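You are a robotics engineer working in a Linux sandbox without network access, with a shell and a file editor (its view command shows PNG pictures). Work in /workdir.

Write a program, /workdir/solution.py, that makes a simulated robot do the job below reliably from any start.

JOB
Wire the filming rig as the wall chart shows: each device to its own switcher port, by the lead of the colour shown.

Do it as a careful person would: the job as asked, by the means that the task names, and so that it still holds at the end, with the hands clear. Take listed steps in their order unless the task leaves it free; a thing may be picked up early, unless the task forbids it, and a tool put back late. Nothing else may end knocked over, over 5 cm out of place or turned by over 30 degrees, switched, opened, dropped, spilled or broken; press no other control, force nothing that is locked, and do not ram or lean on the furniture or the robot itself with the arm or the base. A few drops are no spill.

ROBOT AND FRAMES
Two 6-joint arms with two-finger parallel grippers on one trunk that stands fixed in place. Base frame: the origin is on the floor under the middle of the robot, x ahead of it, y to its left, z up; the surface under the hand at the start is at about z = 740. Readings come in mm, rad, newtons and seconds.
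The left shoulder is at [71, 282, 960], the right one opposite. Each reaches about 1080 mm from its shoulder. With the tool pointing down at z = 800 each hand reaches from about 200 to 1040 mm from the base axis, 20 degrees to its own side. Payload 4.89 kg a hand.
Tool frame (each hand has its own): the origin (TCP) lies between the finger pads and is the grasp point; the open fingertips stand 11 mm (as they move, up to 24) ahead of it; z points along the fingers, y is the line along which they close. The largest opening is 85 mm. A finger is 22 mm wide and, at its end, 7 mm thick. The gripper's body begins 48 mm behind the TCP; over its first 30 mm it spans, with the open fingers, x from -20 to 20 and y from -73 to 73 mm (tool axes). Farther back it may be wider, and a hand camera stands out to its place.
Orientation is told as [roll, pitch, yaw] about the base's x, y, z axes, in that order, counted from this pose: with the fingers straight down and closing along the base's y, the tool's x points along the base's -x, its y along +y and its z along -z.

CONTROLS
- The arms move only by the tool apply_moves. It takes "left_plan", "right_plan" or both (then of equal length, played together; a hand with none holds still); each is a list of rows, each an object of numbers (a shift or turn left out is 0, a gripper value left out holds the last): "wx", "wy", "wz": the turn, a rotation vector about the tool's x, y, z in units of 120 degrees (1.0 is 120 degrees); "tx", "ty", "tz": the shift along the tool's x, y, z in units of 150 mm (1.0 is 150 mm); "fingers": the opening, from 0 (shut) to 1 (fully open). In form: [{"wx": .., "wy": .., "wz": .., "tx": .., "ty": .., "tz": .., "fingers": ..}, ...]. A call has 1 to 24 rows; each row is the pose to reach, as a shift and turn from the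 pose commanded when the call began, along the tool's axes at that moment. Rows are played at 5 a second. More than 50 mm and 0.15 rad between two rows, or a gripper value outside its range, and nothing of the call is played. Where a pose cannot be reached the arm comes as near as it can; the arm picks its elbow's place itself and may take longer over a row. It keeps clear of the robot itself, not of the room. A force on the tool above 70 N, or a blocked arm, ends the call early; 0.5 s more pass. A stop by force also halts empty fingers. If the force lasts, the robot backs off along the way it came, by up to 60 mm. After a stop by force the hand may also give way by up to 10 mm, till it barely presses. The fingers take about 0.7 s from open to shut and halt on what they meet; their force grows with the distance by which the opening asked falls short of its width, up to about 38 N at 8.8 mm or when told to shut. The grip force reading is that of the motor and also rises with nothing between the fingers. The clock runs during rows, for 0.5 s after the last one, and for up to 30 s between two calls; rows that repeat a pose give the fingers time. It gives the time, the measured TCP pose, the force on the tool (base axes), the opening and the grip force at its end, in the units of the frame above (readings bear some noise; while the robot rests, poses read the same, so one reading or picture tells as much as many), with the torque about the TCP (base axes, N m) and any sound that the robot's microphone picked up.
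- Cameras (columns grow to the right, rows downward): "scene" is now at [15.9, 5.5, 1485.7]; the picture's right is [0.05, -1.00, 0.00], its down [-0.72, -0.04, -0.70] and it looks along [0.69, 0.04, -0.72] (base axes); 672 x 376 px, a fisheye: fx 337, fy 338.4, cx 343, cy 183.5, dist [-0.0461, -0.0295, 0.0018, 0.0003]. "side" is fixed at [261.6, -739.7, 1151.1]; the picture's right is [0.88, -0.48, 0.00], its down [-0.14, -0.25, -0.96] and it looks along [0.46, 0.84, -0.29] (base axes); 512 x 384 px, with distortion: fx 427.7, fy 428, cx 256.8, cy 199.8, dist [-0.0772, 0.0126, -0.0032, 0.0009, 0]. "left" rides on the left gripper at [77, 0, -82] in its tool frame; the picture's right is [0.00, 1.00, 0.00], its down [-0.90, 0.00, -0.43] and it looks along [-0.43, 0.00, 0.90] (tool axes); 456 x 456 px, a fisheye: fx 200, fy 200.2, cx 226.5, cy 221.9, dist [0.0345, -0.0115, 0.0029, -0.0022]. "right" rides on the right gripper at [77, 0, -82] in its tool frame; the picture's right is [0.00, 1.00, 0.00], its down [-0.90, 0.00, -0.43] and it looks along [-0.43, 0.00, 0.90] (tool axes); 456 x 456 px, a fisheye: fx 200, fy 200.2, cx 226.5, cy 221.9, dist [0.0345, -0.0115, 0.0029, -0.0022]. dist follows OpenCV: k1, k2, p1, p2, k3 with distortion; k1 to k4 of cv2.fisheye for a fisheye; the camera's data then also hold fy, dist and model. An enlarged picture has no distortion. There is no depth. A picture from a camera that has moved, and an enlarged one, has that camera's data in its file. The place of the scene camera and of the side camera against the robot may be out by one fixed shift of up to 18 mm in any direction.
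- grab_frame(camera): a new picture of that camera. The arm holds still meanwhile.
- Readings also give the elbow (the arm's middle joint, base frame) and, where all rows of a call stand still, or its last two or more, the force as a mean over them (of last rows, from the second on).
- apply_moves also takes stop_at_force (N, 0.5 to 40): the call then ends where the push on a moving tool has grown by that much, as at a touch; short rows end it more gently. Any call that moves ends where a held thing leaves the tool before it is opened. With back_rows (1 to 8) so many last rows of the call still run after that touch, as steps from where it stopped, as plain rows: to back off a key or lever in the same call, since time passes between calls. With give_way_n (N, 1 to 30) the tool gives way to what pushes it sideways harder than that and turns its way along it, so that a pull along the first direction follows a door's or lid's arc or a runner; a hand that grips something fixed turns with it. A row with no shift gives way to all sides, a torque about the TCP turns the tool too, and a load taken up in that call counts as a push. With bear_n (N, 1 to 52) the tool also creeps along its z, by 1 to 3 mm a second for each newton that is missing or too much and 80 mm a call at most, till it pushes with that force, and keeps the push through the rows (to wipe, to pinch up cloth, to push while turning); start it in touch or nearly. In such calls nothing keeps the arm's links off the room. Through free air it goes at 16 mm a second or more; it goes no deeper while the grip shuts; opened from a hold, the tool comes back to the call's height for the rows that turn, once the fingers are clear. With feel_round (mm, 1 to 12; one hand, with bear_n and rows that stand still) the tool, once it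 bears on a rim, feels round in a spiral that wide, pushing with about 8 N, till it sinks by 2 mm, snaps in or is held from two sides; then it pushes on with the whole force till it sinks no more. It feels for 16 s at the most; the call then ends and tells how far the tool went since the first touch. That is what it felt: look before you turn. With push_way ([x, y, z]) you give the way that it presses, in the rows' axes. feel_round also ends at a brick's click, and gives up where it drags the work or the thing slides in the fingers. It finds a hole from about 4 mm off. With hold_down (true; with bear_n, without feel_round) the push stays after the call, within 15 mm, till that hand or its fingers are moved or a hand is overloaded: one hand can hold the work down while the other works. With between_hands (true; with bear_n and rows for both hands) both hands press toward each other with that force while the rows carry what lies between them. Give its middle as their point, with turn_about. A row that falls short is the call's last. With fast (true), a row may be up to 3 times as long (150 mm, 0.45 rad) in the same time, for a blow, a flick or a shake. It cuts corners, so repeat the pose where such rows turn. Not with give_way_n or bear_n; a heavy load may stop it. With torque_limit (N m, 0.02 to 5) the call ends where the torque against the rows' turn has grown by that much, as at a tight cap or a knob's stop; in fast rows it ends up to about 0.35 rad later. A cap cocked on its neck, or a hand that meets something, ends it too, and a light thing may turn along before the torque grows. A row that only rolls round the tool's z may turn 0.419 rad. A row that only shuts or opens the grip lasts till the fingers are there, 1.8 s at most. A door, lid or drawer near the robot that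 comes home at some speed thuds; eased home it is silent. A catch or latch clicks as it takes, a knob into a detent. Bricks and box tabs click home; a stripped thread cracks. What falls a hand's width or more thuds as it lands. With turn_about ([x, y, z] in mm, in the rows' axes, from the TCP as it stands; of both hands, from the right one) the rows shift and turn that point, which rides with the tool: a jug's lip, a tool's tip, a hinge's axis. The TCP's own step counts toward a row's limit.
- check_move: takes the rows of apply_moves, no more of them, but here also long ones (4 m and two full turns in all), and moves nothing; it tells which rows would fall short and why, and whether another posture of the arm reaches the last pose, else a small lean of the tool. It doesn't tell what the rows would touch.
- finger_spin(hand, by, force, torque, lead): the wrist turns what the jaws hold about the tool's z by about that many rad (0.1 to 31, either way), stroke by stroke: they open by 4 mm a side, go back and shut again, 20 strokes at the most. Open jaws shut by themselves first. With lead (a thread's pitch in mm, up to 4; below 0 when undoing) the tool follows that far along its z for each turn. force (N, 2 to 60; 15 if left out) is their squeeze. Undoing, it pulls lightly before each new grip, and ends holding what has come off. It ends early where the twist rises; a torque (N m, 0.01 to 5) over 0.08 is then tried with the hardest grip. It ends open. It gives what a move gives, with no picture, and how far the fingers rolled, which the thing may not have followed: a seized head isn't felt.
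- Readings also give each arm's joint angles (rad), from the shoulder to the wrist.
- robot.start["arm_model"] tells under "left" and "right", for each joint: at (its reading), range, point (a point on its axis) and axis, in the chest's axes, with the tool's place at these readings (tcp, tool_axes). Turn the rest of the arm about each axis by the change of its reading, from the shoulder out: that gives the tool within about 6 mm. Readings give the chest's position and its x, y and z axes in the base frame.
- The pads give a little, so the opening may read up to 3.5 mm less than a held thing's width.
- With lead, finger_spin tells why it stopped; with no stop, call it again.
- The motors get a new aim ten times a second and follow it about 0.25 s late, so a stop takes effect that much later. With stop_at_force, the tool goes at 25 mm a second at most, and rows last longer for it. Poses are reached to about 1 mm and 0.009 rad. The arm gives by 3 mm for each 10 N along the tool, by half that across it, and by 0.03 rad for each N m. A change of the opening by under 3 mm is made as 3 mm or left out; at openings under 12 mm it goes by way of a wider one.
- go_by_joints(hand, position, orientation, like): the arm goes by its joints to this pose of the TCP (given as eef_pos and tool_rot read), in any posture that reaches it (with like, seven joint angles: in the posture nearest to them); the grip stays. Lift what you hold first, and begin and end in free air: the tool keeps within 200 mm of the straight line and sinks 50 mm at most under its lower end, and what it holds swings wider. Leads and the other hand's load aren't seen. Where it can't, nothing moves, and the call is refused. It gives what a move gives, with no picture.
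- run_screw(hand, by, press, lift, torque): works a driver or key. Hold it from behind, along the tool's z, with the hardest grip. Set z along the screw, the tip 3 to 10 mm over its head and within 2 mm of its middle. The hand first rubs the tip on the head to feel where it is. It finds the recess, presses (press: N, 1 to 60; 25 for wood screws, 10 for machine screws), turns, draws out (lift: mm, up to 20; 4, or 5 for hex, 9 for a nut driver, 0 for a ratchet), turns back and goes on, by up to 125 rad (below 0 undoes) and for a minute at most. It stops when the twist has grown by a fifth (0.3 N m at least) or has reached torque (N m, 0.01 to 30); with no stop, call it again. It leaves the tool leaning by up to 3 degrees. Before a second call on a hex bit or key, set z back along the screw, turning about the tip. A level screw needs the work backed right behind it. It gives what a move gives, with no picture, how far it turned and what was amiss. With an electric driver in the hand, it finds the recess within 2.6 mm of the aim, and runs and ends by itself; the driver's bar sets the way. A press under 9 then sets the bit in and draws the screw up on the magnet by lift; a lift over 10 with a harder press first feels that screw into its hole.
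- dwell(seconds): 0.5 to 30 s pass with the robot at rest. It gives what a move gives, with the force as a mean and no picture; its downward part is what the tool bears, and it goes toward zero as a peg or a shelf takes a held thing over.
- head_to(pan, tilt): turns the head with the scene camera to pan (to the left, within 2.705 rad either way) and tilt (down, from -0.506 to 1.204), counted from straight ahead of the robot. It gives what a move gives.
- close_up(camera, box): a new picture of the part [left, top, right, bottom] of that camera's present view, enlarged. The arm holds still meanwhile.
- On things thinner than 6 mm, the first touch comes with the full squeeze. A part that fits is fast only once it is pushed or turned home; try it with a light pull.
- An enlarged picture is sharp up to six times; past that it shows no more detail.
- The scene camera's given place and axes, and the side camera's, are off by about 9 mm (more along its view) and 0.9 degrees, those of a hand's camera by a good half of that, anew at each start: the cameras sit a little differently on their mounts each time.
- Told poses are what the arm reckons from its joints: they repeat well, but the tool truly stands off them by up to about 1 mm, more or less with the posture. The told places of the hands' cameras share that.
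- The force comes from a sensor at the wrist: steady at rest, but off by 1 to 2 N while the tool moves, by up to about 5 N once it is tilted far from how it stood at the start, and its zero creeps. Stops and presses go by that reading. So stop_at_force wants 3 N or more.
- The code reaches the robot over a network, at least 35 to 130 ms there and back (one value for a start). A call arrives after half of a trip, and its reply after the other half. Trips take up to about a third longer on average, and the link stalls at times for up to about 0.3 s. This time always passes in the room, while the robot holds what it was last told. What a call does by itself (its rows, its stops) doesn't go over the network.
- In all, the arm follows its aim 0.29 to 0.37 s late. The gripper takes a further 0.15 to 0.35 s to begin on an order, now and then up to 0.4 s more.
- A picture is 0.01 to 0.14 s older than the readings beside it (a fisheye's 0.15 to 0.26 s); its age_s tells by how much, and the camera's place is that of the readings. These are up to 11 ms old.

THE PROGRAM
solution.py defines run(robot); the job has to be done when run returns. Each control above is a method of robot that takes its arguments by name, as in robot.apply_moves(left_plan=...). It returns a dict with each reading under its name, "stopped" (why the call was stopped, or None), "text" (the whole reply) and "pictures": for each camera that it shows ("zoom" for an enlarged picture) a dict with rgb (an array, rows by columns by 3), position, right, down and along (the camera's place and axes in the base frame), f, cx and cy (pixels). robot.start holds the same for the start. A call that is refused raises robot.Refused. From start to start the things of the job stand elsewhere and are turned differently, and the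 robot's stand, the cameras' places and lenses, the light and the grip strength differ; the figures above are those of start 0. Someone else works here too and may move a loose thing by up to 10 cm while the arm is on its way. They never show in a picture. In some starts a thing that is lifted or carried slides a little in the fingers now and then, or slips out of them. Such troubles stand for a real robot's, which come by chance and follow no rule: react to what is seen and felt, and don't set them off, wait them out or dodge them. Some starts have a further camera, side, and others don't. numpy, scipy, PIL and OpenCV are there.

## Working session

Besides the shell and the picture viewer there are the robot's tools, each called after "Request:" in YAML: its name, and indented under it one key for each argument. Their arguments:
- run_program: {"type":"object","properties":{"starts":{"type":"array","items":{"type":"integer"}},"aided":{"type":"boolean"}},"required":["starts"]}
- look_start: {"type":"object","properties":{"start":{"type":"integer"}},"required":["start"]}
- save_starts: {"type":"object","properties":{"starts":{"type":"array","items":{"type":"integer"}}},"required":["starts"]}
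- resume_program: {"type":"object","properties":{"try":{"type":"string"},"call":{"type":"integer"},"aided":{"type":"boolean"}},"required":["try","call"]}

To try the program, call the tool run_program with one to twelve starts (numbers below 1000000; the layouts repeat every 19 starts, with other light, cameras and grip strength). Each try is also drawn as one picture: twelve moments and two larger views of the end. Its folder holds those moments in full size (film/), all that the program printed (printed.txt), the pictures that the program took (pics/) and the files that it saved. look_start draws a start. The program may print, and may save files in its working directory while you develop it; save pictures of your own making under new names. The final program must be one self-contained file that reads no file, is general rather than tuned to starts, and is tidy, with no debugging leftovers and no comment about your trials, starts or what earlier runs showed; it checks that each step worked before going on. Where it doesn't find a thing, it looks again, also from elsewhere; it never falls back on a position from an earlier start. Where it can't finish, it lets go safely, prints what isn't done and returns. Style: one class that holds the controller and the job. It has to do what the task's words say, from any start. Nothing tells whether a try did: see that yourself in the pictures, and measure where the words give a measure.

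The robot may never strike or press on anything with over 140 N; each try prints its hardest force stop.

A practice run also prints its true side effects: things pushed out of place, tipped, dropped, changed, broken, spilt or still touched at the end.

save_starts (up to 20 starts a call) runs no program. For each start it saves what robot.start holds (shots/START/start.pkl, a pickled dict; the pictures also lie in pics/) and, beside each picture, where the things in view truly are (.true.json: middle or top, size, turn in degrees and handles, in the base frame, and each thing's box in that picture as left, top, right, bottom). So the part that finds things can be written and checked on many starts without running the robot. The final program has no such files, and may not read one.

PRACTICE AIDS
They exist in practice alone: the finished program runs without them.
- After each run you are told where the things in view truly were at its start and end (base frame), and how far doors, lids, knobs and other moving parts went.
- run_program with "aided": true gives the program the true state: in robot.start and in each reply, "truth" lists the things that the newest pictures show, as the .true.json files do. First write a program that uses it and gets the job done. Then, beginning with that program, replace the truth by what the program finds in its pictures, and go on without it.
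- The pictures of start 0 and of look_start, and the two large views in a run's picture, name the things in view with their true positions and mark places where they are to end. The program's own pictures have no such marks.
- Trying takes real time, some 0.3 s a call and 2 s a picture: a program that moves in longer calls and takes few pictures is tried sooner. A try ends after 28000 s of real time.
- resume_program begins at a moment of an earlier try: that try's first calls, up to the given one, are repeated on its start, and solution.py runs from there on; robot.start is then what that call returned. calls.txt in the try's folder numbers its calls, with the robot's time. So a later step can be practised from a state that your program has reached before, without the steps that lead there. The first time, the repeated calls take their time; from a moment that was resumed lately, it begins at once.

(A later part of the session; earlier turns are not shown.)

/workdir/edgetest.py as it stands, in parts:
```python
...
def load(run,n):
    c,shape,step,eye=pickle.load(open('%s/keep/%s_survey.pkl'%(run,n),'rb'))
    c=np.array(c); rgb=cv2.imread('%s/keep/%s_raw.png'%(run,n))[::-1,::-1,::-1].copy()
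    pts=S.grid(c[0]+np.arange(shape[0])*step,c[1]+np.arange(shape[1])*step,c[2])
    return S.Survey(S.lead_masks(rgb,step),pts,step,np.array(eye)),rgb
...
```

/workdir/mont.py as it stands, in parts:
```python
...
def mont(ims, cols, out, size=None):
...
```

Request:
run_program:
  starts: [41,50,65,66,67,68,69,70,71,72,73,74]

```text
start 41: the program ran to its end; ended at 696 s after 500 calls; force stops 0; side effects: none; picture: runs/024_start41/film.png
truly, at the start (base frame, mm): red lead middle [703.0, 72.0, 743.0]; red plug middle [714.0, 335.0, 746.0], turned -3.0 degrees; red plug middle [712.0, -189.0, 746.0], turned -173.0 degrees; blue lead middle [731.0, 27.0, 743.0]; blue plug middle [733.0, 254.0, 746.0], turned -1.0 degrees; blue plug middle [731.0, -200.0, 746.0], turned -178.0 degrees; green lead middle [629.0, -47.0, 743.0]; green plug middle [609.0, 182.0, 746.0], turned 5.0 degrees; green plug middle [648.0, -277.0, 746.0], turned -175.0 degrees; white lead middle [683.0, -38.0, 743.0]; white plug middle [678.0, 224.0, 746.0], turned 1.0 degrees; white plug middle [689.0, -301.0, 746.0], turned -179.0 degrees; yellow lead middle [578.0, 0.0, 743.0]; yellow plug middle [564.0, 262.0, 746.0], turned 3.0 degrees; yellow plug middle [592.0, -262.0, 746.0], turned -177.0 degrees
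truly, at the end (base frame, mm): red lead middle [660.0, 206.0, 754.0]; red plug middle [790.0, 327.0, 772.0], turned -89.0 degrees; red plug middle [790.0, 115.0, 772.0], turned -90.0 degrees; blue lead middle [673.0, 131.0, 752.0]; blue plug middle [789.0, 208.0, 772.0], turned -90.0 degrees; blue plug middle [789.0, 71.0, 771.0], turned -89.0 degrees; green lead middle [675.0, -74.0, 755.0]; green plug middle [792.0, 27.0, 772.0], turned -89.0 degrees; green plug middle [791.0, -153.0, 772.0], turned -90.0 degrees; white lead middle [661.0, -137.0, 751.0]; white plug middle [789.0, -17.0, 772.0], turned -89.0 degrees; white plug middle [789.0, -242.0, 771.0], turned -90.0 degrees; yellow lead middle [670.0, -212.0, 752.0]; yellow plug middle [789.0, -61.0, 771.0], turned -89.0 degrees; yellow plug middle [789.0, -352.0, 771.0], turned -90.0 degrees
All leads are wired.

start 50: the program ran to its end; ended at 653 s after 471 calls; force stops 0; side effects: none; picture: runs/024_start50/film.png
truly, at the start (base frame, mm): red lead middle [711.0, -28.0, 743.0]; red plug middle [696.0, 234.0, 746.0], turned 3.0 degrees; red plug middle [727.0, -290.0, 746.0], turned -177.0 degrees; blue lead middle [674.0, -112.0, 743.0]; blue plug middle [684.0, 115.0, 746.0], turned -3.0 degrees; blue plug middle [663.0, -339.0, 746.0], turned 177.0 degrees; green lead middle [503.0, -42.0, 743.0]; green plug middle [503.0, 188.0, 746.0], turned 0.0 degrees; green plug middle [503.0, -272.0, 746.0], turned 180.0 degrees; white lead middle [625.0, -41.0, 743.0]; white plug middle [628.0, 221.0, 746.0], turned -1.0 degrees; white plug middle [622.0, -304.0, 746.0], turned 179.0 degrees; yellow lead middle [551.0, -50.0, 743.0]; yellow plug middle [546.0, 213.0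, 746.0], turned 1.0 degrees; yellow plug middle [556.0, -312.0, 746.0], turned -179.0 degrees
truly, at the end (base frame, mm): red lead middle [610.0, 208.0, 753.0]; red plug middle [740.0, 328.0, 772.0], turned -90.0 degrees; red plug middle [740.0, 116.0, 772.0], turned -90.0 degrees; blue lead middle [623.0, 131.0, 752.0]; blue plug middle [739.0, 208.0, 772.0], turned -90.0 degrees; blue plug middle [739.0, 72.0, 772.0], turned -90.0 degrees; green lead middle [626.0, -73.0, 755.0]; green plug middle [742.0, 28.0, 772.0], turned -91.0 degrees; green plug middle [742.0, -152.0, 772.0], turned -90.0 degrees; white lead middle [611.0, -136.0, 752.0]; white plug middle [739.0, -16.0, 772.0], turned -90.0 degrees; white plug middle [739.0, -242.0, 771.0], turned -90.0 degrees; yellow lead middle [619.0, -210.0, 752.0]; yellow plug middle [739.0, -60.0, 771.0], turned -90.0 degrees; yellow plug middle [739.0, -352.0, 772.0], turned -91.0 degrees
All leads are wired.

start 65: the program ran to its end; ended at 753 s after 534 calls; force stops 0; side effects: none; picture: runs/024_start65/film.png
truly, at the start (base frame, mm): red lead middle [644.0, 80.0, 743.0]; red plug middle [620.0, 341.0, 746.0], turned 3.0 degrees; red plug middle [670.0, -181.0, 746.0], turned -178.0 degrees; blue lead middle [779.0, -69.0, 743.0]; blue plug middle [777.0, 159.0, 746.0], turned 0.0 degrees; blue plug middle [780.0, -296.0, 746.0], turned -180.0 degrees; green lead middle [612.0, -66.0, 743.0]; green plug middle [610.0, 164.0, 746.0], turned 1.0 degrees; green plug middle [615.0, -296.0, 746.0], turned -179.0 degrees; white lead middle [712.0, -16.0, 743.0]; white plug middle [708.0, 247.0, 746.0], turned 1.0 degrees; white plug middle [715.0, -278.0, 746.0], turned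 -179.0 degrees; yellow lead middle [651.0, -17.0, 743.0]; yellow plug middle [674.0, 241.0, 746.0], turned -4.0 degrees; yellow plug middle [662.0, -268.0, 746.0], turned -155.0 degrees
truly, at the end (base frame, mm): red lead middle [710.0, 259.0, 752.0]; red plug middle [839.0, 378.0, 772.0], turned -91.0 degrees; red plug middle [840.0, 166.0, 772.0], turned -90.0 degrees; blue lead middle [723.0, 180.0, 752.0]; blue plug middle [839.0, 258.0, 771.0], turned -90.0 degrees; blue plug middle [839.0, 121.0, 771.0], turned -89.0 degrees; green lead middle [726.0, -22.0, 755.0]; green plug middle [842.0, 78.0, 772.0], turned -91.0 degrees; green plug middle [842.0, -102.0, 772.0], turned -90.0 degrees; white lead middle [711.0, -86.0, 751.0]; white plug middle [839.0, 34.0, 772.0], turned -90.0 degrees; white plug middle [839.0, -192.0, 771.0], turned -90.0 degrees; yellow lead middle [721.0, -160.0, 750.0]; yellow plug middle [839.0, -10.0, 772.0], turned -90.0 degrees; yellow plug middle [839.0, -302.0, 771.0], turned -91.0 degrees
Setback: the fingers landed on something beside the white plug.
All leads are wired.

start 66: the program ran to its end; ended at 1345 s after 1854 calls; force stops 0; side effects: film white lead a on the floor; picture: runs/024_start66/film.png
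truly, at the start (base frame, mm): red lead middle [699.0, 12.0, 748.0]; red plug middle [630.0, 259.0, 746.0], turned 21.0 degrees; red plug middle [716.0, -247.0, 746.0], turned -174.0 degrees; blue lead middle [709.0, 203.0, 743.0]; blue plug middle [699.0, 430.0, 746.0], turned 3.0 degrees; blue plug middle [720.0, -25.0, 746.0], turned -177.0 degrees; green lead middle [580.0, 161.0, 743.0]; green plug middle [598.0, 390.0, 746.0], turned -5.0 degrees; green plug middle [561.0, -68.0, 746.0], turned 175.0 degrees; white lead middle [611.0, -7.0, 743.0]; white plug middle [611.0, 256.0, 746.0], turned 2.0 degrees; white plug middle [609.0, -269.0, 746.0], turned 180.0 degrees; yellow lead middle [667.0, 100.0, 743.0]; yellow plug middle [655.0, 362.0, 746.0], turned 5.0 degrees; yellow plug middle [674.0, -162.0, 746.0], turned -178.0 degrees
truly, at the end (base frame, mm): red lead middle [609.0, 317.0, 752.0]; red plug middle [738.0, 427.0, 772.0], turned -90.0 degrees; red plug middle [740.0, 216.0, 772.0], turned -90.0 degrees; blue lead middle [623.0, 230.0, 752.0]; blue plug middle [739.0, 308.0, 772.0], turned -90.0 degrees; blue plug middle [739.0, 171.0, 771.0], turned -90.0 degrees; green lead middle [626.0, 26.0, 754.0]; green plug middle [742.0, 127.0, 772.0], turned -90.0 degrees; green plug middle [742.0, -53.0, 772.0], turned -90.0 degrees; white lead middle [286.0, -32.0, 15.0]; white plug middle [400.0, 190.0, 8.0], turned 113.0 degrees; white plug middle [140.0, -103.0, 58.0], turned 40.0 degrees; yellow lead middle [620.0, -110.0, 750.0]; yellow plug middle [739.0, 39.0, 772.0], turned -90.0 degrees; yellow plug middle [739.0, -252.0, 771.0], turned -91.0 degrees
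Setback: a plug slipped out of the fingers.
Setback: no loose white plug is to be seen.
Setback: no loose white plug is to be seen.
Setback: no loose white plug is to be seen.
Setback: no loose white plug is to be seen.
Setback: no loose white plug is to be seen.
Setback: no loose white plug is to be seen.
Setback: no loose white plug is to be seen.
Setback: no loose white plug is to be seen.
Setback: no loose white plug is to be seen.
Setback: no loose white plug is to be seen.
Setback: no loose white plug is to be seen.
Setback: no loose white plug is to be seen.
Setback: no loose white plug is to be seen.
Setback: no loose white plug is to be seen.
Setback: no loose white plug is to be seen.
Setback: no loose white plug is to be seen.
Setback: no loose white plug is to be seen.
Setback: no loose white plug is to be seen.
Setback: no loose white plug is to be seen.
Setback: no loose white plug is to be seen.
Setback: no loose white plug is to be seen.
Setback: no loose white plug is to be seen.
Setback: no loose white plug is to be seen.
Setback: no loose white plug is to be seen.
Setback: no loose white plug is to be seen.
Setback: no loose white plug is to be seen.
Setback: no loose white plug is to be seen.
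Setback: no loose white plug is to be seen.
Setback: no loose white plug is to be seen.
Setback: no loose white plug is to be seen.
Setback: no loose white plug is to be seen.
Setback: no loose white plug is to be seen.
Setback: no loose white plug is to be seen.
Setback: no loose white plug is to be seen.
Setback: no loose white plug is to be seen.
Setback: no loose white plug is to be seen.
Setback: no loose white plug is to be seen.
Setback: no loose white plug is to be seen.
Setback: no loose white plug is to be seen.
Setback: no loose white plug is to be seen.
Setback: no loose white plug is to be seen.
Setback: no loose white plug is to be seen.
Setback: no loose white plug is to be seen.
Setback: no loose white plug is to be seen.
Setback: no loose white plug is to be seen.
Setback: no loose white plug is to be seen.
Setback: no loose white plug is to be seen.
Setback: no loose white plug is to be seen.
Not wired: white.

start 67: the program ran to its end; ended at 666 s after 499 calls; force stops 0; side effects: none; picture: runs/024_start67/film.png
truly, at the start (base frame, mm): red lead middle [579.0, 79.0, 743.0]; red plug middle [597.0, 341.0, 746.0], turned -4.0 degrees; red plug middle [561.0, -183.0, 746.0], turned 176.0 degrees; blue lead middle [678.0, 66.0, 743.0]; blue plug middle [690.0, 292.0, 746.0], turned -2.0 degrees; blue plug middle [663.0, -161.0, 746.0], turned 177.0 degrees; green lead middle [504.0, -32.0, 743.0]; green plug middle [493.0, 197.0, 746.0], turned 3.0 degrees; green plug middle [515.0, -262.0, 746.0], turned -177.0 degrees; white lead middle [679.0, -102.0, 743.0]; white plug middle [677.0, 161.0, 746.0], turned 0.0 degrees; white plug middle [679.0, -364.0, 746.0], turned 180.0 degrees; yellow lead middle [551.0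, -54.0, 743.0]; yellow plug middle [551.0, 208.0, 746.0], turned 0.0 degrees; yellow plug middle [550.0, -317.0, 746.0], turned 180.0 degrees
truly, at the end (base frame, mm): red lead middle [610.0, 210.0, 753.0]; red plug middle [739.0, 327.0, 772.0], turned -90.0 degrees; red plug middle [740.0, 115.0, 772.0], turned -90.0 degrees; blue lead middle [622.0, 130.0, 752.0]; blue plug middle [739.0, 207.0, 771.0], turned -90.0 degrees; blue plug middle [739.0, 71.0, 771.0], turned -89.0 degrees; green lead middle [626.0, -73.0, 755.0]; green plug middle [742.0, 27.0, 772.0], turned -90.0 degrees; green plug middle [742.0, -153.0, 772.0], turned -90.0 degrees; white lead middle [610.0, -137.0, 751.0]; white plug middle [738.0, -17.0, 772.0], turned -89.0 degrees; white plug middle [739.0, -242.0, 771.0], turned -90.0 degrees; yellow lead middle [619.0, -211.0, 752.0]; yellow plug middle [739.0, -61.0, 771.0], turned -89.0 degrees; yellow plug middle [739.0, -352.0, 771.0], turned -90.0 degrees
Setback: a plug slipped out of the fingers.
All leads are wired.

start 68: the program ran to its end; ended at 842 s after 583 calls; force stops 0; side effects: none; picture: runs/024_start68/film.png
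truly, at the start (base frame, mm): red lead middle [669.0, -38.0, 743.0]; red plug middle [725.0, 217.0, 746.0], turned -4.0 degrees; red plug middle [614.0, -292.0, 746.0], turned 180.0 degrees; blue lead middle [704.0, -113.0, 744.0]; blue plug middle [687.0, 113.0, 746.0], turned 8.0 degrees; blue plug middle [712.0, -340.0, 746.0], turned -179.0 degrees; green lead middle [549.0, -34.0, 743.0]; green plug middle [566.0, 195.0, 746.0], turned -4.0 degrees; green plug middle [533.0, -264.0, 746.0], turned 176.0 degrees; white lead middle [769.0, -28.0, 743.0]; white plug middle [780.0, 235.0, 746.0], turned -2.0 degrees; white plug middle [758.0, -290.0, 746.0], turned 178.0 degrees; yellow lead middle [669.0, -176.0, 743.0]; yellow plug middle [604.0, 74.0, 746.0], turned 4.0 degrees; yellow plug middle [687.0, -433.0, 746.0], turned 172.0 degrees
truly, at the end (base frame, mm): red lead middle [660.0, 107.0, 754.0]; red plug middle [790.0, 227.0, 772.0], turned -90.0 degrees; red plug middle [790.0, 15.0, 772.0], turned -90.0 degrees; blue lead middle [672.0, 30.0, 752.0]; blue plug middle [789.0, 108.0, 771.0], turned -90.0 degrees; blue plug middle [789.0, -29.0, 771.0], turned -89.0 degrees; green lead middle [675.0, -175.0, 756.0]; green plug middle [792.0, -72.0, 772.0], turned -90.0 degrees; green plug middle [791.0, -253.0, 772.0], turned -90.0 degrees; white lead middle [661.0, -237.0, 752.0]; white plug middle [789.0, -116.0, 772.0], turned -90.0 degrees; white plug middle [789.0, -342.0, 771.0], turned -90.0 degrees; yellow lead middle [671.0, -312.0, 751.0]; yellow plug middle [789.0, -160.0, 772.0], turned -90.0 degrees; yellow plug middle [789.0, -452.0, 772.0], turned -90.0 degrees
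Setback: a plug did not go home.
All leads are wired.

start 69: the program ran to its end; ended at 688 s after 483 calls; force stops 0; side effects: none; picture: runs/024_start69/film.png
truly, at the start (base frame, mm): red lead middle [711.0, -28.0, 743.0]; red plug middle [696.0, 234.0, 746.0], turned 3.0 degrees; red plug middle [726.0, -291.0, 746.0], turned -177.0 degrees; blue lead middle [674.0, -112.0, 743.0]; blue plug middle [684.0, 115.0, 746.0], turned -3.0 degrees; blue plug middle [663.0, -340.0, 746.0], turned 177.0 degrees; green lead middle [503.0, -43.0, 743.0]; green plug middle [503.0, 187.0, 746.0], turned 0.0 degrees; green plug middle [502.0, -273.0, 746.0], turned 180.0 degrees; white lead middle [625.0, -41.0, 743.0]; white plug middle [628.0, 221.0, 746.0], turned -1.0 degrees; white plug middle [621.0, -304.0, 746.0], turned 179.0 degrees; yellow lead middle [551.0, -50.0, 743.0]; yellow plug middle [546.0, 213.0, 746.0], turned 1.0 degrees; yellow plug middle [555.0, -312.0, 746.0], turned -179.0 degrees
truly, at the end (base frame, mm): red lead middle [610.0, 207.0, 754.0]; red plug middle [740.0, 328.0, 772.0], turned -90.0 degrees; red plug middle [740.0, 116.0, 772.0], turned -90.0 degrees; blue lead middle [623.0, 131.0, 753.0]; blue plug middle [739.0, 207.0, 772.0], turned -90.0 degrees; blue plug middle [739.0, 72.0, 772.0], turned -90.0 degrees; green lead middle [625.0, -73.0, 755.0]; green plug middle [742.0, 28.0, 772.0], turned -90.0 degrees; green plug middle [741.0, -152.0, 772.0], turned -90.0 degrees; white lead middle [611.0, -136.0, 751.0]; white plug middle [739.0, -16.0, 771.0], turned -90.0 degrees; white plug middle [739.0, -243.0, 771.0], turned -89.0 degrees; yellow lead middle [619.0, -211.0, 751.0]; yellow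 plug middle [739.0, -60.0, 771.0], turned -90.0 degrees; yellow plug middle [739.0, -352.0, 771.0], turned -91.0 degrees
All leads are wired.

start 70: the program ran to its end; ended at 763 s after 520 calls; force stops 0; side effects: none; picture: runs/024_start70/film.png
truly, at the start (base frame, mm): red lead middle [562.0, 73.0, 743.0]; red plug middle [550.0, 335.0, 746.0], turned 2.0 degrees; red plug middle [573.0, -190.0, 746.0], turned -177.0 degrees; blue lead middle [695.0, 31.0, 743.0]; blue plug middle [680.0, 258.0, 746.0], turned 4.0 degrees; blue plug middle [709.0, -196.0, 746.0], turned -176.0 degrees; green lead middle [501.0, -80.0, 743.0]; green plug middle [503.0, 150.0, 746.0], turned -1.0 degrees; green plug middle [499.0, -310.0, 746.0], turned 179.0 degrees; white lead middle [618.0, -14.0, 743.0]; white plug middle [617.0, 249.0, 746.0], turned 0.0 degrees; white plug middle [620.0, -276.0, 746.0], turned -180.0 degrees; yellow lead middle [545.0, -112.0, 743.0]; yellow plug middle [556.0, 151.0, 748.0], turned -4.0 degrees; yellow plug middle [534.0, -374.0, 746.0], turned 178.0 degrees
truly, at the end (base frame, mm): red lead middle [610.0, 209.0, 753.0]; red plug middle [740.0, 328.0, 772.0], turned -90.0 degrees; red plug middle [740.0, 116.0, 772.0], turned -90.0 degrees; blue lead middle [623.0, 131.0, 753.0]; blue plug middle [739.0, 207.0, 772.0], turned -90.0 degrees; blue plug middle [739.0, 71.0, 772.0], turned -90.0 degrees; green lead middle [626.0, -73.0, 755.0]; green plug middle [742.0, 27.0, 772.0], turned -90.0 degrees; green plug middle [742.0, -152.0, 772.0], turned -90.0 degrees; white lead middle [611.0, -136.0, 751.0]; white plug middle [739.0, -16.0, 771.0], turned -90.0 degrees; white plug middle [739.0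, -242.0, 771.0], turned -90.0 degrees; yellow lead middle [621.0, -209.0, 750.0]; yellow plug middle [739.0, -60.0, 771.0], turned -90.0 degrees; yellow plug middle [739.0, -352.0, 771.0], turned -91.0 degrees
All leads are wired.

start 71: the program ran to its end; ended at 1089 s after 1204 calls; force stops 0; side effects: none; picture: runs/024_start71/film.png
truly, at the start (base frame, mm): red lead middle [715.0, -1.0, 743.0]; red plug middle [743.0, 250.0, 746.0], turned 13.0 degrees; red plug middle [690.0, -257.0, 746.0], turned 174.0 degrees; blue lead middle [723.0, 132.0, 745.0]; blue plug middle [672.0, 352.0, 746.0], turned 13.0 degrees; blue plug middle [760.0, -93.0, 746.0], turned -171.0 degrees; green lead middle [528.0, 127.0, 743.0]; green plug middle [529.0, 357.0, 746.0], turned 0.0 degrees; green plug middle [527.0, -103.0, 746.0], turned 180.0 degrees; white lead middle [695.0, 83.0, 743.0]; white plug middle [717.0, 344.0, 746.0], turned 1.0 degrees; white plug middle [674.0, -179.0, 746.0], turned 175.0 degrees; yellow lead middle [578.0, -57.0, 743.0]; yellow plug middle [606.0, 204.0, 746.0], turned -6.0 degrees; yellow plug middle [550.0, -318.0, 746.0], turned 174.0 degrees
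truly, at the end (base frame, mm): red lead middle [644.0, 345.0, 729.0]; red plug middle [790.0, 166.0, 772.0], turned -92.0 degrees; red plug middle [557.0, 441.0, 583.0], turned 92.0 degrees; blue lead middle [673.0, 184.0, 752.0]; blue plug middle [789.0, 257.0, 771.0], turned -90.0 degrees; blue plug middle [789.0, 121.0, 771.0], turned -89.0 degrees; green lead middle [675.0, -23.0, 754.0]; green plug middle [792.0, 77.0, 771.0], turned -91.0 degrees; green plug middle [792.0, -103.0, 772.0], turned -90.0 degrees; white lead middle [660.0, -87.0, 751.0]; white plug middle [789.0, 33.0, 771.0], turned -90.0 degrees; white plug middle [788.0, -192.0, 772.0], turned -90.0 degrees; yellow lead middle [669.0, -160.0, 752.0]; yellow plug middle [789.0, -10.0, 771.0], turned -90.0 degrees; yellow plug middle [789.0, -302.0, 771.0], turned -92.0 degrees
Setback: no loose red plug is to be seen.
Setback: no loose red plug is to be seen.
Setback: no loose red plug is to be seen.
Setback: no loose red plug is to be seen.
Setback: no loose red plug is to be seen.
Setback: no loose red plug is to be seen.
Setback: no loose red plug is to be seen.
Setback: no loose red plug is to be seen.
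Setback: no loose red plug is to be seen.
Setback: no loose red plug is to be seen.
Setback: no loose red plug is to be seen.
Setback: no loose red plug is to be seen.
Setback: no loose red plug is to be seen.
Setback: no loose red plug is to be seen.
Setback: no loose red plug is to be seen.
Setback: no loose red plug is to be seen.
Setback: no loose red plug is to be seen.
Setback: no loose red plug is to be seen.
Setback: no loose red plug is to be seen.
Setback: no loose red plug is to be seen.
Setback: no loose red plug is to be seen.
Setback: no loose red plug is to be seen.
Setback: no loose red plug is to be seen.
Setback: no loose red plug is to be seen.
Not wired: red.

start 72: the program ran to its end; ended at 668 s after 485 calls; force stops 0; side effects: none; picture: runs/024_start72/film.png
truly, at the start (base frame, mm): red lead middle [590.0, 85.0, 743.0]; red plug middle [582.0, 348.0, 746.0], turned 2.0 degrees; red plug middle [598.0, -177.0, 746.0], turned -178.0 degrees; blue lead middle [665.0, 54.0, 743.0]; blue plug middle [659.0, 282.0, 748.0], turned 1.0 degrees; blue plug middle [673.0, -173.0, 746.0], turned -178.0 degrees; green lead middle [513.0, 71.0, 743.0]; green plug middle [515.0, 301.0, 746.0], turned 0.0 degrees; green plug middle [512.0, -159.0, 746.0], turned 180.0 degrees; white lead middle [676.0, 112.0, 743.0]; white plug middle [628.0, 370.0, 746.0], turned 11.0 degrees; white plug middle [723.0, -146.0, 746.0], turned -170.0 degrees; yellow lead middle [556.0, -20.0, 743.0]; yellow plug middle [549.0, 242.0, 746.0], turned 2.0 degrees; yellow plug middle [564.0, -282.0, 746.0], turned -178.0 degrees
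truly, at the end (base frame, mm): red lead middle [610.0, 260.0, 753.0]; red plug middle [739.0, 378.0, 772.0], turned -90.0 degrees; red plug middle [740.0, 166.0, 772.0], turned -90.0 degrees; blue lead middle [623.0, 180.0, 753.0]; blue plug middle [739.0, 258.0, 772.0], turned -90.0 degrees; blue plug middle [739.0, 122.0, 771.0], turned -90.0 degrees; green lead middle [625.0, -23.0, 755.0]; green plug middle [742.0, 78.0, 772.0], turned -90.0 degrees; green plug middle [742.0, -102.0, 772.0], turned -90.0 degrees; white lead middle [611.0, -86.0, 751.0]; white plug middle [739.0, 34.0, 772.0], turned -90.0 degrees; white plug middle [739.0, -192.0, 771.0], turned -90.0 degrees; yellow lead middle [620.0, -161.0, 752.0]; yellow plug middle [739.0, -10.0, 771.0], turned -90.0 degrees; yellow plug middle [739.0, -302.0, 772.0], turned -90.0 degrees
All leads are wired.

start 73: the program ran to its end; ended at 756 s after 538 calls; force stops 0; side effects: none; picture: runs/024_start73/film.png
truly, at the start (base frame, mm): red lead middle [714.0, -23.0, 744.0]; red plug middle [697.0, 239.0, 746.0], turned 6.0 degrees; red plug middle [741.0, -284.0, 746.0], turned -177.0 degrees; blue lead middle [790.0, -59.0, 743.0]; blue plug middle [800.0, 168.0, 746.0], turned -3.0 degrees; blue plug middle [779.0, -287.0, 746.0], turned 177.0 degrees; green lead middle [628.0, -120.0, 744.0]; green plug middle [632.0, 103.0, 746.0], turned 15.0 degrees; green plug middle [614.0, -346.0, 746.0], turned -178.0 degrees; white lead middle [715.0, -102.0, 743.0]; white plug middle [722.0, 146.0, 746.0], turned 19.0 degrees; white plug middle [715.0, -352.0, 746.0], turned -165.0 degrees; yellow lead middle [616.0, -21.0, 743.0]; yellow plug middle [586.0, 240.0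, 746.0], turned 8.0 degrees; yellow plug middle [649.0, -281.0, 746.0], turned -175.0 degrees
truly, at the end (base frame, mm): red lead middle [709.0, 157.0, 753.0]; red plug middle [840.0, 278.0, 772.0], turned -90.0 degrees; red plug middle [838.0, 66.0, 772.0], turned -90.0 degrees; blue lead middle [723.0, 80.0, 752.0]; blue plug middle [839.0, 158.0, 772.0], turned -90.0 degrees; blue plug middle [839.0, 22.0, 771.0], turned -90.0 degrees; green lead middle [725.0, -125.0, 756.0]; green plug middle [841.0, -22.0, 772.0], turned -89.0 degrees; green plug middle [842.0, -202.0, 772.0], turned -89.0 degrees; white lead middle [711.0, -187.0, 752.0]; white plug middle [839.0, -66.0, 772.0], turned -89.0 degrees; white plug middle [839.0, -292.0, 771.0], turned -90.0 degrees; yellow lead middle [720.0, -260.0, 751.0]; yellow plug middle [839.0, -110.0, 772.0], turned -89.0 degrees; yellow plug middle [839.0, -402.0, 771.0], turned -91.0 degrees
All leads are wired.

start 74: the program ran to its end; ended at 775 s after 542 calls; force stops 0; side effects: none; picture: runs/024_start74/film.png
truly, at the start (base frame, mm): red lead middle [552.0, -31.0, 743.0]; red plug middle [527.0, 231.0, 746.0], turned 6.0 degrees; red plug middle [578.0, -292.0, 746.0], turned -171.0 degrees; blue lead middle [699.0, 18.0, 743.0]; blue plug middle [725.0, 244.0, 746.0], turned -7.0 degrees; blue plug middle [672.0, -208.0, 746.0], turned 173.0 degrees; green lead middle [485.0, -135.0, 743.0]; green plug middle [489.0, 95.0, 746.0], turned -1.0 degrees; green plug middle [481.0, -365.0, 746.0], turned 179.0 degrees; white lead middle [726.0, -141.0, 743.0]; white plug middle [744.0, 121.0, 746.0], turned -7.0 degrees; white plug middle [724.0, -403.0, 746.0], turned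 -180.0 degrees; yellow lead middle [577.0, -129.0, 743.0]; yellow plug middle [559.0, 133.0, 746.0], turned 4.0 degrees; yellow plug middle [594.0, -391.0, 746.0], turned -176.0 degrees
truly, at the end (base frame, mm): red lead middle [610.0, 156.0, 754.0]; red plug middle [740.0, 277.0, 772.0], turned -90.0 degrees; red plug middle [740.0, 65.0, 772.0], turned -90.0 degrees; blue lead middle [622.0, 81.0, 752.0]; blue plug middle [739.0, 157.0, 771.0], turned -90.0 degrees; blue plug middle [739.0, 21.0, 771.0], turned -89.0 degrees; green lead middle [626.0, -123.0, 754.0]; green plug middle [742.0, -22.0, 772.0], turned -91.0 degrees; green plug middle [742.0, -203.0, 772.0], turned -90.0 degrees; white lead middle [611.0, -186.0, 751.0]; white plug middle [739.0, -66.0, 772.0], turned -90.0 degrees; white plug middle [738.0, -293.0, 771.0], turned -90.0 degrees; yellow lead middle [620.0, -261.0, 750.0]; yellow plug middle [739.0, -111.0, 771.0], turned -89.0 degrees; yellow plug middle [739.0, -402.0, 771.0], turned -91.0 degrees
All leads are wired.
```

```bash
cd /workdir && grep -v "push\|  at \|eased\|gauge\|aim\|snap" runs/024_start66/dbg.txt | cut -c1-260 | head -70
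```

```text
[47 34s]   fit 10 [-2.542 -2.912  3.688  0.003 -0.001  0.007] [ -4.087 177.194  31.31 ] [0.222 0.089 0.061 0.138 0.162 0.153 0.106 0.086 0.091 0.066]
[47 34s]   fit 10 [-5.171 -2.329  7.073 -0.     0.001 -0.002] [  -9.339 -272.237   32.206] [0.297 0.075 0.152 0.269 0.481 0.359 0.17  0.111 0.058 0.135]
[47 34s] RIG [753.863 130.313 740.   ] 0.003
[57 45s] bench {'yellow': (2, [[-98.0, 230.0], [-82.0, -293.0]]), 'white': (1, [[-142.0, 130.0], [-147.0, -400.0]]), 'green': (1, [[-155.0, 257.0], [-194.0, -196.0]]), 'blue': (2, [[-54.0, 297.0]]), 'red': (1, [[-124.0, 128.0], [-41.0, -379.0]])}
[61 54s]   take red left [-123.294  127.97     6.   ] 110.856 29 3 False short -0.08 [0.001 0.2   0.1  ]
[62 56s]   grip 6.8 [-29.446  -0.     21.4  ] [-29.     0.    21.48] 0.0 [0.1 0.1 0.2]
[76 66s] bench {'yellow': (2, [[-98.0, 230.0], [-82.0, -293.0]]), 'white': (2, [[-143.0, 130.0], [-147.0, -400.0]]), 'green': (2, [[-155.0, 257.0], [-194.0, -196.0]]), 'blue': (1, [[-54.0, 298.0], [-35.0, -156.0]]), 'red': (1, [[-203.0, 135.0], [-37.0, -360.0]
[80 75s]   take red left [-203.328  135.267    6.   ] 94.679 1 5 True short 2.394 [-1.995  1.407  6.5  ]
[82 77s]   grip 12.0 [-5.904  0.    20.306] [-6.003  0.    20.164] 0.394 [-0.299  0.201  0.5  ]
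[102 106s] bench {'yellow': (1, [[-98.0, 230.0], [-82.0, -293.0]]), 'white': (1, [[-143.0, 130.0], [-147.0, -400.0]]), 'green': (1, [[-155.0, 257.0], [-194.0, -196.0]]), 'blue': (1, [[-55.0, 297.0], [-36.0, -156.0]])}
[106 115s]   take green left [-154.696  257.564    6.   ] 84.773 1 5 True short 2.594 [-0.6    0.002  6.6  ]
[108 118s]   grip 12.0 [-5.541  0.    20.306] [-6.003  0.    20.164] 0.594 [0.301 0.199 0.2  ]
[128 145s] bench {'yellow': (1, [[-98.0, 230.0], [-82.0, -292.0]]), 'white': (1, [[-143.0, 131.0], [-147.0, -400.0]]), 'blue': (1, [[-54.0, 298.0], [-36.0, -155.0]])}
[132 153s]   take white left [-143.354  126.055    6.   ] 91.417 1 5 True short 2.385 [-1.699  0.306  7.3  ]
[134 156s]   grip 17.2 [-6.083  0.    20.215] [-5.987  0.    20.089] 0.385 [ 0.198 -0.601  0.6  ]
[140 171s]   > apply_moves stopped in row 13 (left hand): the held thing left the tool; the commanded pose is now the measured one 
[141 172s]   > apply_moves  thud, thud
[141 172s] SETBACK a plug slipped out of the fingers
[153 182s] bench {'yellow': (1, [[-98.0, 230.0], [-82.0, -293.0]]), 'blue': (1, [[-55.0, 297.0], [-36.0, -155.0]])}
[157 192s]   take yellow left [-98.308 229.937   6.   ] 94.086 1 5 True short 2.212 [-1.302 -0.496  5.   ]
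[159 194s]   grip 20.0 [-5.967 -0.    19.988] [-5.966  0.    19.992] 0.212 [ 0.499 -0.302  0.2  ]
[179 221s] bench {'blue': (1, [[-54.0, 297.0], [-35.0, -155.0]])}
[186 225s]   hemmed? [-54.883 299.472   6.   ] 92.478 -3.585
[188 234s]   draw -50.8 268.357 3.454 [ 0.231  0.089  0.447 -0.003 -0.002  0.004] [-0.101 -0.3    0.4  ]
[197 240s]   hemmed? [-61.419 299.024   6.   ] 88.94 -10.28
[201 249s]   take blue left [-61.193 297.774   6.   ] 89.055 1 5 True short 2.312 [-1.501 -0.395  5.6  ]
[203 251s]   grip 20.0 [-5.687  0.    20.788] [-5.966  0.    19.992] 0.312 [ 0.3   -0.001  1.   ]
[223 279s] bench {}
[223 279s] WIRE yellow
[234 292s]   take yellow left [-139.786  457.81     6.   ] -92.354 1 5 True short 2.312 [ 0.896 -1.103  6.6  ]
[236 294s]   grip 20.0 [-5.909 -0.    19.888] [-5.966  0.    19.992] 0.312 [ 0.898 -0.503 -0.1  ]
[247 317s]   take yellow right [-199.694   60.388    6.   ] -89.811 1 5 True short 2.312 [ 0.993 -2.103  5.2  ]
[249 319s]   grip 20.0 [-6.264 -0.    20.088] [-5.966  0.    19.992] 0.312 [-0.202 -0.599  0.5  ]
[273 356s]   take yellow left [-192.441   57.109    6.   ] 87.839 1 5 True short 2.212 [-0.897  0.903  6.7  ]
[275 358s]   grip 20.0 [-6.496  0.    19.988] [-5.966  0.    19.992] 0.212 [ 0.697 -0.802  0.1  ]
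[289 376s] WIRE white
[318 389s] SETBACK no loose white plug is to be seen
[347 404s] SETBACK no loose white plug is to be seen
[376 418s] SETBACK no loose white plug is to be seen
[405 432s] SETBACK no loose white plug is to be seen
[434 447s] SETBACK no loose white plug is to be seen
[463 461s] SETBACK no loose white plug is to be seen
[492 475s] SETBACK no loose white plug is to be seen
[521 490s] SETBACK no loose white plug is to be seen
[548 502s] SETBACK no loose white plug is to be seen
[575 516s] SETBACK no loose white plug is to be seen
[602 530s] SETBACK no loose white plug is to be seen
[629 545s] SETBACK no loose white plug is to be seen
[656 559s] SETBACK no loose white plug is to be seen
[683 573s] SETBACK no loose white plug is to be seen
[710 588s] SETBACK no loose white plug is to be seen
[737 602s] SETBACK no loose white plug is to be seen
[737 602s] WIRE green
[748 614s]   take green left [-265.491  526.185    6.   ] -92.845 1 5 True short 2.294 [-1.111 -3.196  8.2  ]
[750 617s]   grip 12.0 [-5.807  0.    19.806] [-6.003  0.    20.164] 0.294 [ 0.995 -1.403  0.4  ]
[775 653s]   take green left [-229.284  172.165    6.   ] 89.101 1 5 True short 2.294 [ 0.596 -1.102  6.8  ]
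[777 656s]   grip 12.0 [-6.124  0.    19.806] [-6.003  0.    20.164] 0.294 [ 0.297 -0.901  0.2  ]
[792 675s] WIRE blue
[803 688s]   take blue left [-316.981  529.432    6.   ] -92.389 1 5 True short 2.412 [-0.111 -3.2    5.2  ]
[805 690s]   grip 20.0 [-6.212  0.    20.488] [-5.966  0.    19.992] 0.412 [ 1.194 -1.804 -0.6  ]
[831 725s]   take blue left [-251.784  383.781    6.   ] 100.432 1 5 True short 2.112 [-0.603 -0.798  5.4  ]
[833 728s]   grip 20.0 [-5.947  0.    20.188] [-5.966  0.    19.992] 0.112 [ 0.899 -0.303  0.5  ]
[847 745s] WIRE red
[858 758s]   take red left [-423.129  460.973    6.   ] -108.323 1 5 True short 2.494 [ 0.788 -3.503  8.2  ]
[860 760s]   grip 12.0 [-5.167 -0.    20.406] [-6.003  0.    20.164] 0.494 [ 0.996 -1.103  0.1  ]
[886 793s]   take red left [-292.458  489.97     6.   ] 111.093 1 5 True short 2.394 [-0.404 -1.199  6.9  ]
[888 796s]   grip 12.0 [-5.661 -0.    20.406] [-6.003  0.    20.164] 0.394 [ 0.898 -0.703 -0.1  ]
[905 822s]   home yellow right -1.242 0.746 -0.015
[908 831s]   home green left 0.619 0.164 0.0
[910 833s]   home yellow left 1.167 -0.197 -0.001
```

```bash
cd /workdir && grep -v "push\|  at \|eased\|gauge\|aim\|snap" runs/024_start71/dbg.txt | cut -c1-260 | head -70
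```

```text
[47 37s]   fit 10 [ 1.988  5.159 -7.696 -0.006 -0.005 -0.006] [  8.6   179.206  32.225] [0.269 0.236 0.037 0.008 1.102 0.472 0.211 0.278 0.262 0.267]
[47 37s]   fit 10 [ 0.062 -3.794  5.667 -0.002 -0.006 -0.006] [  12.767 -270.969   31.632] [0.355 0.16  0.144 0.126 0.049 0.226 0.212 0.058 0.076 0.202]
[47 37s] RIG [805.467  78.846 740.   ] -0.002
[57 47s] bench {'yellow': (1, [[-198.0, 123.0], [-254.0, -400.0]]), 'white': (2, [[-87.0, 263.0], [-129.0, -260.0]]), 'green': (1, [[-274.0, 272.0], [-276.0, -182.0]]), 'blue': (1, [[-132.0, 270.0], [-42.0, -173.0]]), 'red': (2, [[-61.0, 170.0], [-113.0, -339.
[61 58s]   take blue left [-133.583  273.251    6.   ] 102.979 1 5 True short 2.612 [-1.801  0.596  7.6  ]
[63 60s]   grip 20.0 [-6.055  0.    19.588] [-5.966  0.    19.992] 0.612 [-0.5   -0.101  0.6  ]
[83 89s] bench {'yellow': (1, [[-198.0, 123.0], [-254.0, -400.0]]), 'white': (1, [[-88.0, 263.0], [-129.0, -260.0]]), 'green': (1, [[-274.0, 272.0], [-277.0, -182.0]]), 'red': (1, [[-61.0, 174.0], [-114.0, -339.0]])}
[87 99s]   take red left [-62.363 176.781   6.   ] 97.292 1 5 True short 2.494 [-1.701  0.496  7.3  ]
[89 101s]   grip 12.0 [-6.215  0.    20.106] [-6.003  0.    20.164] 0.494 [-0.301  0.499  1.3  ]
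[109 131s] bench {'yellow': (1, [[-198.0, 123.0], [-254.0, -400.0]]), 'white': (1, [[-88.0, 263.0], [-130.0, -260.0]]), 'green': (1, [[-274.0, 272.0], [-277.0, -182.0]])}
[113 141s]   take green left [-276.559  275.524    6.   ] 89.415 1 5 True short 2.494 [-0.798 -0.702  5.1  ]
[115 144s]   grip 12.0 [-5.764  0.    20.406] [-6.003  0.    20.164] 0.494 [-0.6   -0.101  0.2  ]
[135 172s] bench {'yellow': (1, [[-198.0, 122.0], [-254.0, -400.0]]), 'white': (1, [[-87.0, 263.0], [-129.0, -260.0]])}
[139 182s]   take white left [-89.315 267.606   6.   ] 89.571 1 5 True short 2.485 [-2.096 -1.705  8.   ]
[141 184s]   grip 17.2 [-5.567 -0.    20.015] [-5.987  0.    20.089] 0.485 [0.5   0.201 1.3  ]
[161 212s] bench {'yellow': (1, [[-198.0, 122.0], [-254.0, -400.0]])}
[161 212s] WIRE yellow
[171 231s]   take yellow right [-253.767 -396.993    6.   ] -96.349 1 5 True short 1.712 [-1.399 -0.303  6.6  ]
[173 233s]   grip 20.0 [-6.396  0.    19.888] [-5.966  0.    19.992] -0.288 [0.199 0.6   1.2  ]
[197 273s]   take yellow right [-202.93    55.721    6.   ] 90.217 1 5 True short 1.612 [-2.399 -0.206  2.7  ]
[199 275s]   grip 20.0 [-6.973 -0.    19.988] [-5.966  0.    19.992] -0.388 [-0.4   -0.101  0.4  ]
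[213 294s] WIRE white
[225 311s]   take white left [-193.975  453.95     6.   ] -91.339 1 5 True short 2.485 [-1.097 -1.403  7.   ]
[227 313s]   grip 16.8 [-5.304 -0.    20.215] [-5.987  0.    20.089] 0.485 [0.799 0.202 0.4  ]
[237 336s]   take white right [-199.762   60.955    6.   ] -90.28 1 5 True short 1.185 [-0.897 -1.402  6.1  ]
[239 338s]   grip 16.8 [-5.695 -0.    20.015] [-5.987  0.    20.089] -0.815 [-0.1  0.2  2.3]
[262 375s]   take white left [-204.84   164.754    6.   ] 88.377 1 5 True short 2.485 [-2.002  0.695  8.2  ]
[264 377s]   grip 17.2 [-6.212 -0.    19.615] [-5.987  0.    20.089] 0.485 [ 0.201 -0.3    1.5  ]
[277 394s] WIRE green
[288 407s]   take green left [-262.213  524.224    6.   ] -92.362 1 5 True short 2.394 [-1.397 -1.403  6.9  ]
[290 409s]   grip 12.0 [-5.666 -0.    20.406] [-6.003  0.    20.164] 0.394 [ 0.6   -0.199 -0.1  ]
[315 447s]   take green left [-230.384  174.387    6.   ] 90.744 1 5 True short 2.494 [-1.603  1.296  8.3  ]
[317 450s]   grip 12.0 [-5.902  0.    19.806] [-6.003  0.    20.164] 0.494 [-0.301  0.399  1.1  ]
[332 469s] WIRE blue
[343 483s]   take blue left [-373.313  531.046    6.   ] -104.414 1 4 False short 0.077 [ 0.501 -0.399  0.9  ]
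[344 484s]   grip 20.0 [-1.057  0.    22.4  ] [-1.     0.    22.323] 0.0 [ 0.301 -0.399  0.5  ]
[353 496s]   take blue left [-240.856  410.797    6.   ] -89.827 1 5 True short 2.412 [-1.395 -2.103  8.3  ]
[355 499s]   grip 20.0 [-6.558 -0.    19.788] [-5.966  0.    19.992] 0.412 [ 0.7   -0.198  0.7  ]
[379 531s]   take blue left [-288.316  389.912    6.   ] 121.966 1 4 False short -0.423 [ 0.501 -0.299  0.4  ]
[380 532s]   grip 20.4 [-1.419  0.    22.   ] [-1.     0.    22.323] 0.0 [0.5   0.001 0.3  ]
[389 544s]   take blue left [-242.734  267.501    6.   ] 75.138 1 5 True short 2.612 [-0.901  0.498  6.4  ]
[391 547s]   grip 20.0 [-6.175 -0.    19.788] [-5.966  0.    19.992] 0.612 [0.099 0.4   0.4  ]
[405 565s] WIRE red
[429 582s]   take red left [-335.05   811.177    6.   ] 87.487 1 5 True short 2.594 [-0.497 -1.101  7.7  ]
[431 584s]   grip 12.0 [-6.569  0.    19.806] [-6.003  0.    20.164] 0.594 [-0.1 -0.   0.9]
[475 622s] SETBACK no loose red plug is to be seen
[504 638s] SETBACK no loose red plug is to be seen
[533 654s] SETBACK no loose red plug is to be seen
[562 670s] SETBACK no loose red plug is to be seen
[591 686s] SETBACK no loose red plug is to be seen
[620 702s] SETBACK no loose red plug is to be seen
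[649 718s] SETBACK no loose red plug is to be seen
[678 734s] SETBACK no loose red plug is to be seen
[681 745s]   home yellow right -1.346 0.77 -0.039
[683 747s]   home white right -3.268 0.391 -0.004
[686 756s]   home green left 1.419 0.171 -0.0
[688 758s]   home yellow left -0.298 0.069 0.001
[690 760s]   home white left -1.695 -0.565 0.003
[692 761s]   home green left -0.091 -0.183 0.003
[694 763s]   home blue left -1.179 -0.861 0.016
[696 764s]   home red left 0.673 0.728 -0.046
[698 767s]   home blue left -0.372 -0.49 -0.006
[698 767s] WIRE yellow
[698 767s] WIRE white
[698 767s] WIRE green
[698 767s] WIRE blue
[698 767s] WIRE red
[727 780s] SETBACK no loose red plug is to be seen
[756 796s] SETBACK no loose red plug is to be seen
[785 813s] SETBACK no loose red plug is to be seen
```

View /workdir/runs/024_start71/film.png

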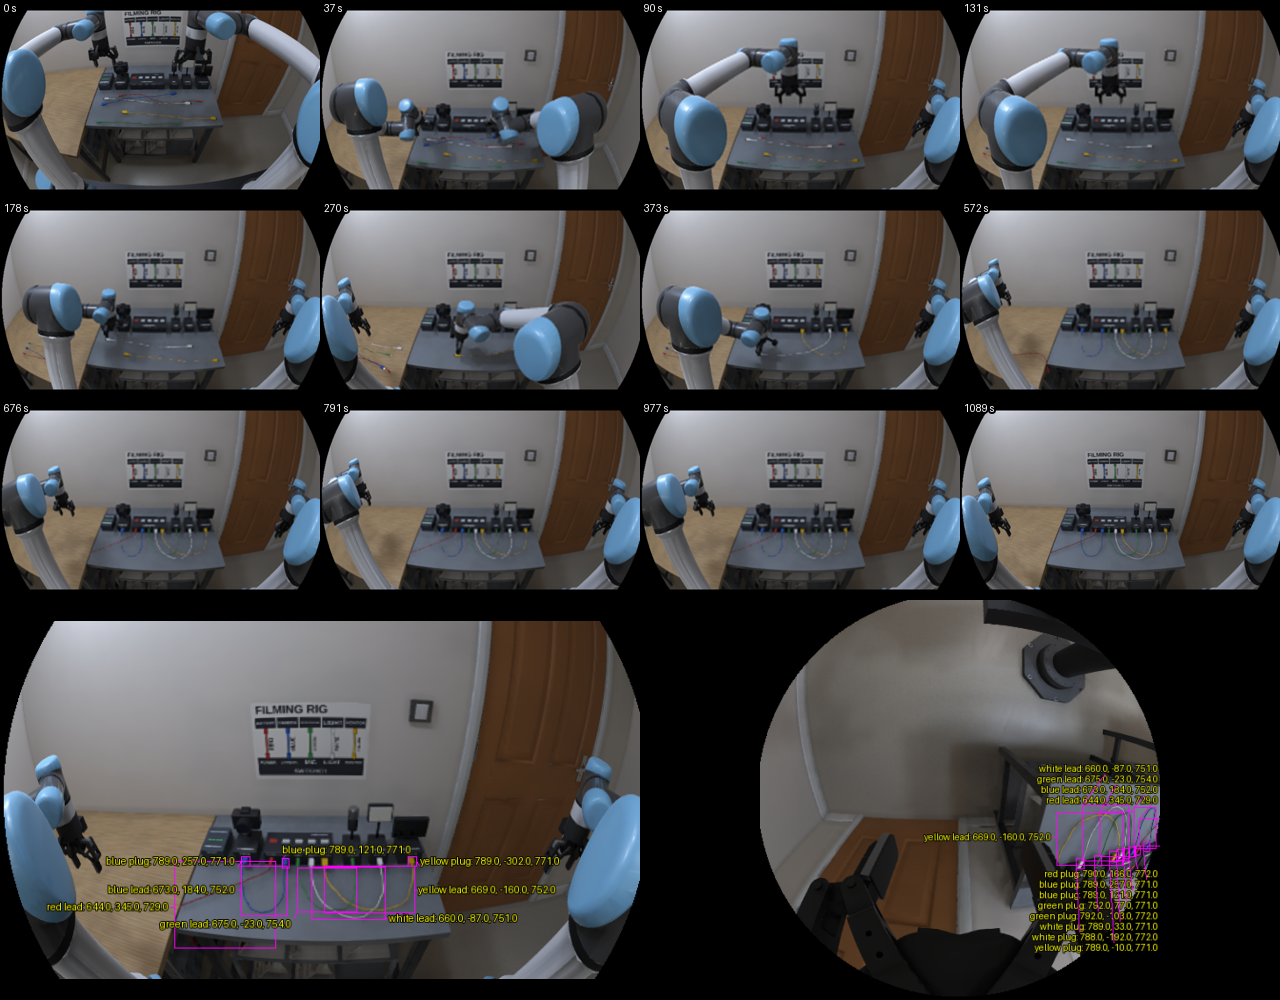

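```bash
cd /workdir && ls runs/024_start71/keep | grep -E "^(1[0-9][0-9]|2[0-2][0-9]|3[34][0-9]|4[0-7][0-9])_map" | tr '\n' ' '; cat mont.py; sed -n 130,145p runs/024_start66/calls.txt | cut -c1-300; python - <<'E'
import pickle, numpy as np
f=open('runs/024_start66/log.pkl','rb')
i=0
while True:
    n,kw,r=pickle.load(f)
    if 134<=i<=142: print(i,n,r.get('time_s'),r.get('left_eef_pos'),r.get('left_tool_rot'),r.get('left_gripper_width'),r.get('left_grasp_force'),r.get('stopped'),r.get('heard'), len(kw.get('left_plan',[])))
    i+=1
    if i>143: break
E
```

```text
109_map.png 111_map.png 135_map.png 137_map.png 161_map.png 167_map.png 169_map.png 192_map.png 195_map.png 221_map.png 223_map.png 339_map.png 341_map.png 412_map.png 425_map.png 427_map.png 453_map.png 466_map.png 475_map.png import sys, cv2, numpy as np
def mont(ims, cols, out, size=None):
    if size: ims=[cv2.resize(i,size,interpolation=cv2.INTER_AREA if i.shape[1]>size[0] else cv2.INTER_CUBIC) for i in ims]
    h=max(i.shape[0] for i in ims); w=max(i.shape[1] for i in ims)
    rows=(len(ims)+cols-1)//cols
    M=np.zeros((rows*h,cols*w,3),np.uint8)
    for k,i in enumerate(ims):
        if i.ndim==2: i=cv2.cvtColor(i,cv2.COLOR_GRAY2BGR)
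        M[k//cols*h:k//cols*h+i.shape[0],k%cols*w:k%cols*w+i.shape[1]]=i
    cv2.imwrite(out,M)
if __name__=='__main__':
    mont([cv2.imread(f) for f in sys.argv[3:]],int(sys.argv[2]),sys.argv[1])
130 150.4 s close_up
131 151.6 s apply_moves
132 153.4 s apply_moves
133 154.3 s apply_moves
134 155.7 s apply_moves
135 160.0 s apply_moves
136 160.0 s grab_frame
137 160.1 s grab_frame
138 164.4 s apply_moves
139 167.8 s apply_moves
140 170.8 s apply_moves
141 171.7 s apply_moves
142 172.9 s apply_moves
143 174.0 s apply_moves
144 178.7 s apply_moves
145 182.1 s apply_moves
134 apply_moves 155.7 [609.8, 249.8, 766.6] [-0.002, -0.217, 1.604] 17.2 36.9 None None 1
135 apply_moves 160.0 [566.2, 235.2, 1315.6] [0.007, -0.204, 1.572] 17.2 36.9 None None 18
136 grab_frame None None None None None None None 0
137 grab_frame None None None None None None None 0
138 apply_moves 164.4 [552.5, 583.4, 1316.4] [0.0, -0.211, 1.574] 16.8 36.2 None None 18
139 apply_moves 167.8 [551.0, 849.9, 1075.9] [-0.002, -0.211, 1.574] 16.8 36.7 None None 14
140 apply_moves 170.8 [550.1, 1090.0, 805.0] [0.0, -0.208, 1.574] 0.0 29.9 stopped in row 13 (left hand): the held thing left the tool; the commanded pose is now the measured one None 13
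141 apply_moves 171.7 [550.3, 1089.8, 805.1] [0.0, -0.211, 1.574] 0.0 29.7 None thud, thud 1
142 apply_moves 172.9 [550.3, 1089.7, 805.1] [0.0, -0.209, 1.574] 10.0 0.1 None None 1
```

```bash
cd /workdir && python - <<'E'
import cv2
from mont import mont
d='runs/024_start71/keep/'
ims=[cv2.imread(d+n+'_map.png') for n in ('221','339','412','425')]
print([i.shape for i in ims])
mont(ims,2,'v/m71.png')
E
ls runs/024_start66/keep | grep map | tr '\n' ' ' | cut -c1-400; ls runs/024_start66/film runs/024_start66/pics | head -40
```

```text
[(579, 500, 3), (579, 500, 3), (579, 500, 3), (579, 950, 3)]
057_map.png 059_map.png 076_map.png 078_map.png 1007_map.png 1014_map.png 1027_map.png 102_map.png 1036_map.png 1043_map.png 104_map.png 1056_map.png 1065_map.png 1072_map.png 1085_map.png 1094_map.png 1101_map.png 1114_map.png 1123_map.png 1130_map.png 1143_map.png 1152_map.png 1157_map.png 1166_map.png 1179_map.png 1184_map.png 1193_map.png 1206_map.png 1211_map.png 1220_map.png 1233_map.png 123
runs/024_start66/film:
00_0s.png
01_56s.png
02_87s.png
03_145s.png
04_221s.png
05_307s.png
06_490s.png
07_639s.png
08_790s.png
09_974s.png
10_1140s.png
11_1345s.png

runs/024_start66/pics:
000_left.json
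000_left.png
000_right.json
000_right.png
000_scene.json
000_scene.png
000_side.json
000_side.png
003_scene.json
003_scene.png
004_zoom.json
004_zoom.png
005_zoom.json
005_zoom.png
007_zoom.json
007_zoom.png
008_zoom.json
008_zoom.png
009_zoom.json
009_zoom.png
012_zoom.json
012_zoom.png
013_zoom.json
013_zoom.png
014_zoom.json
```

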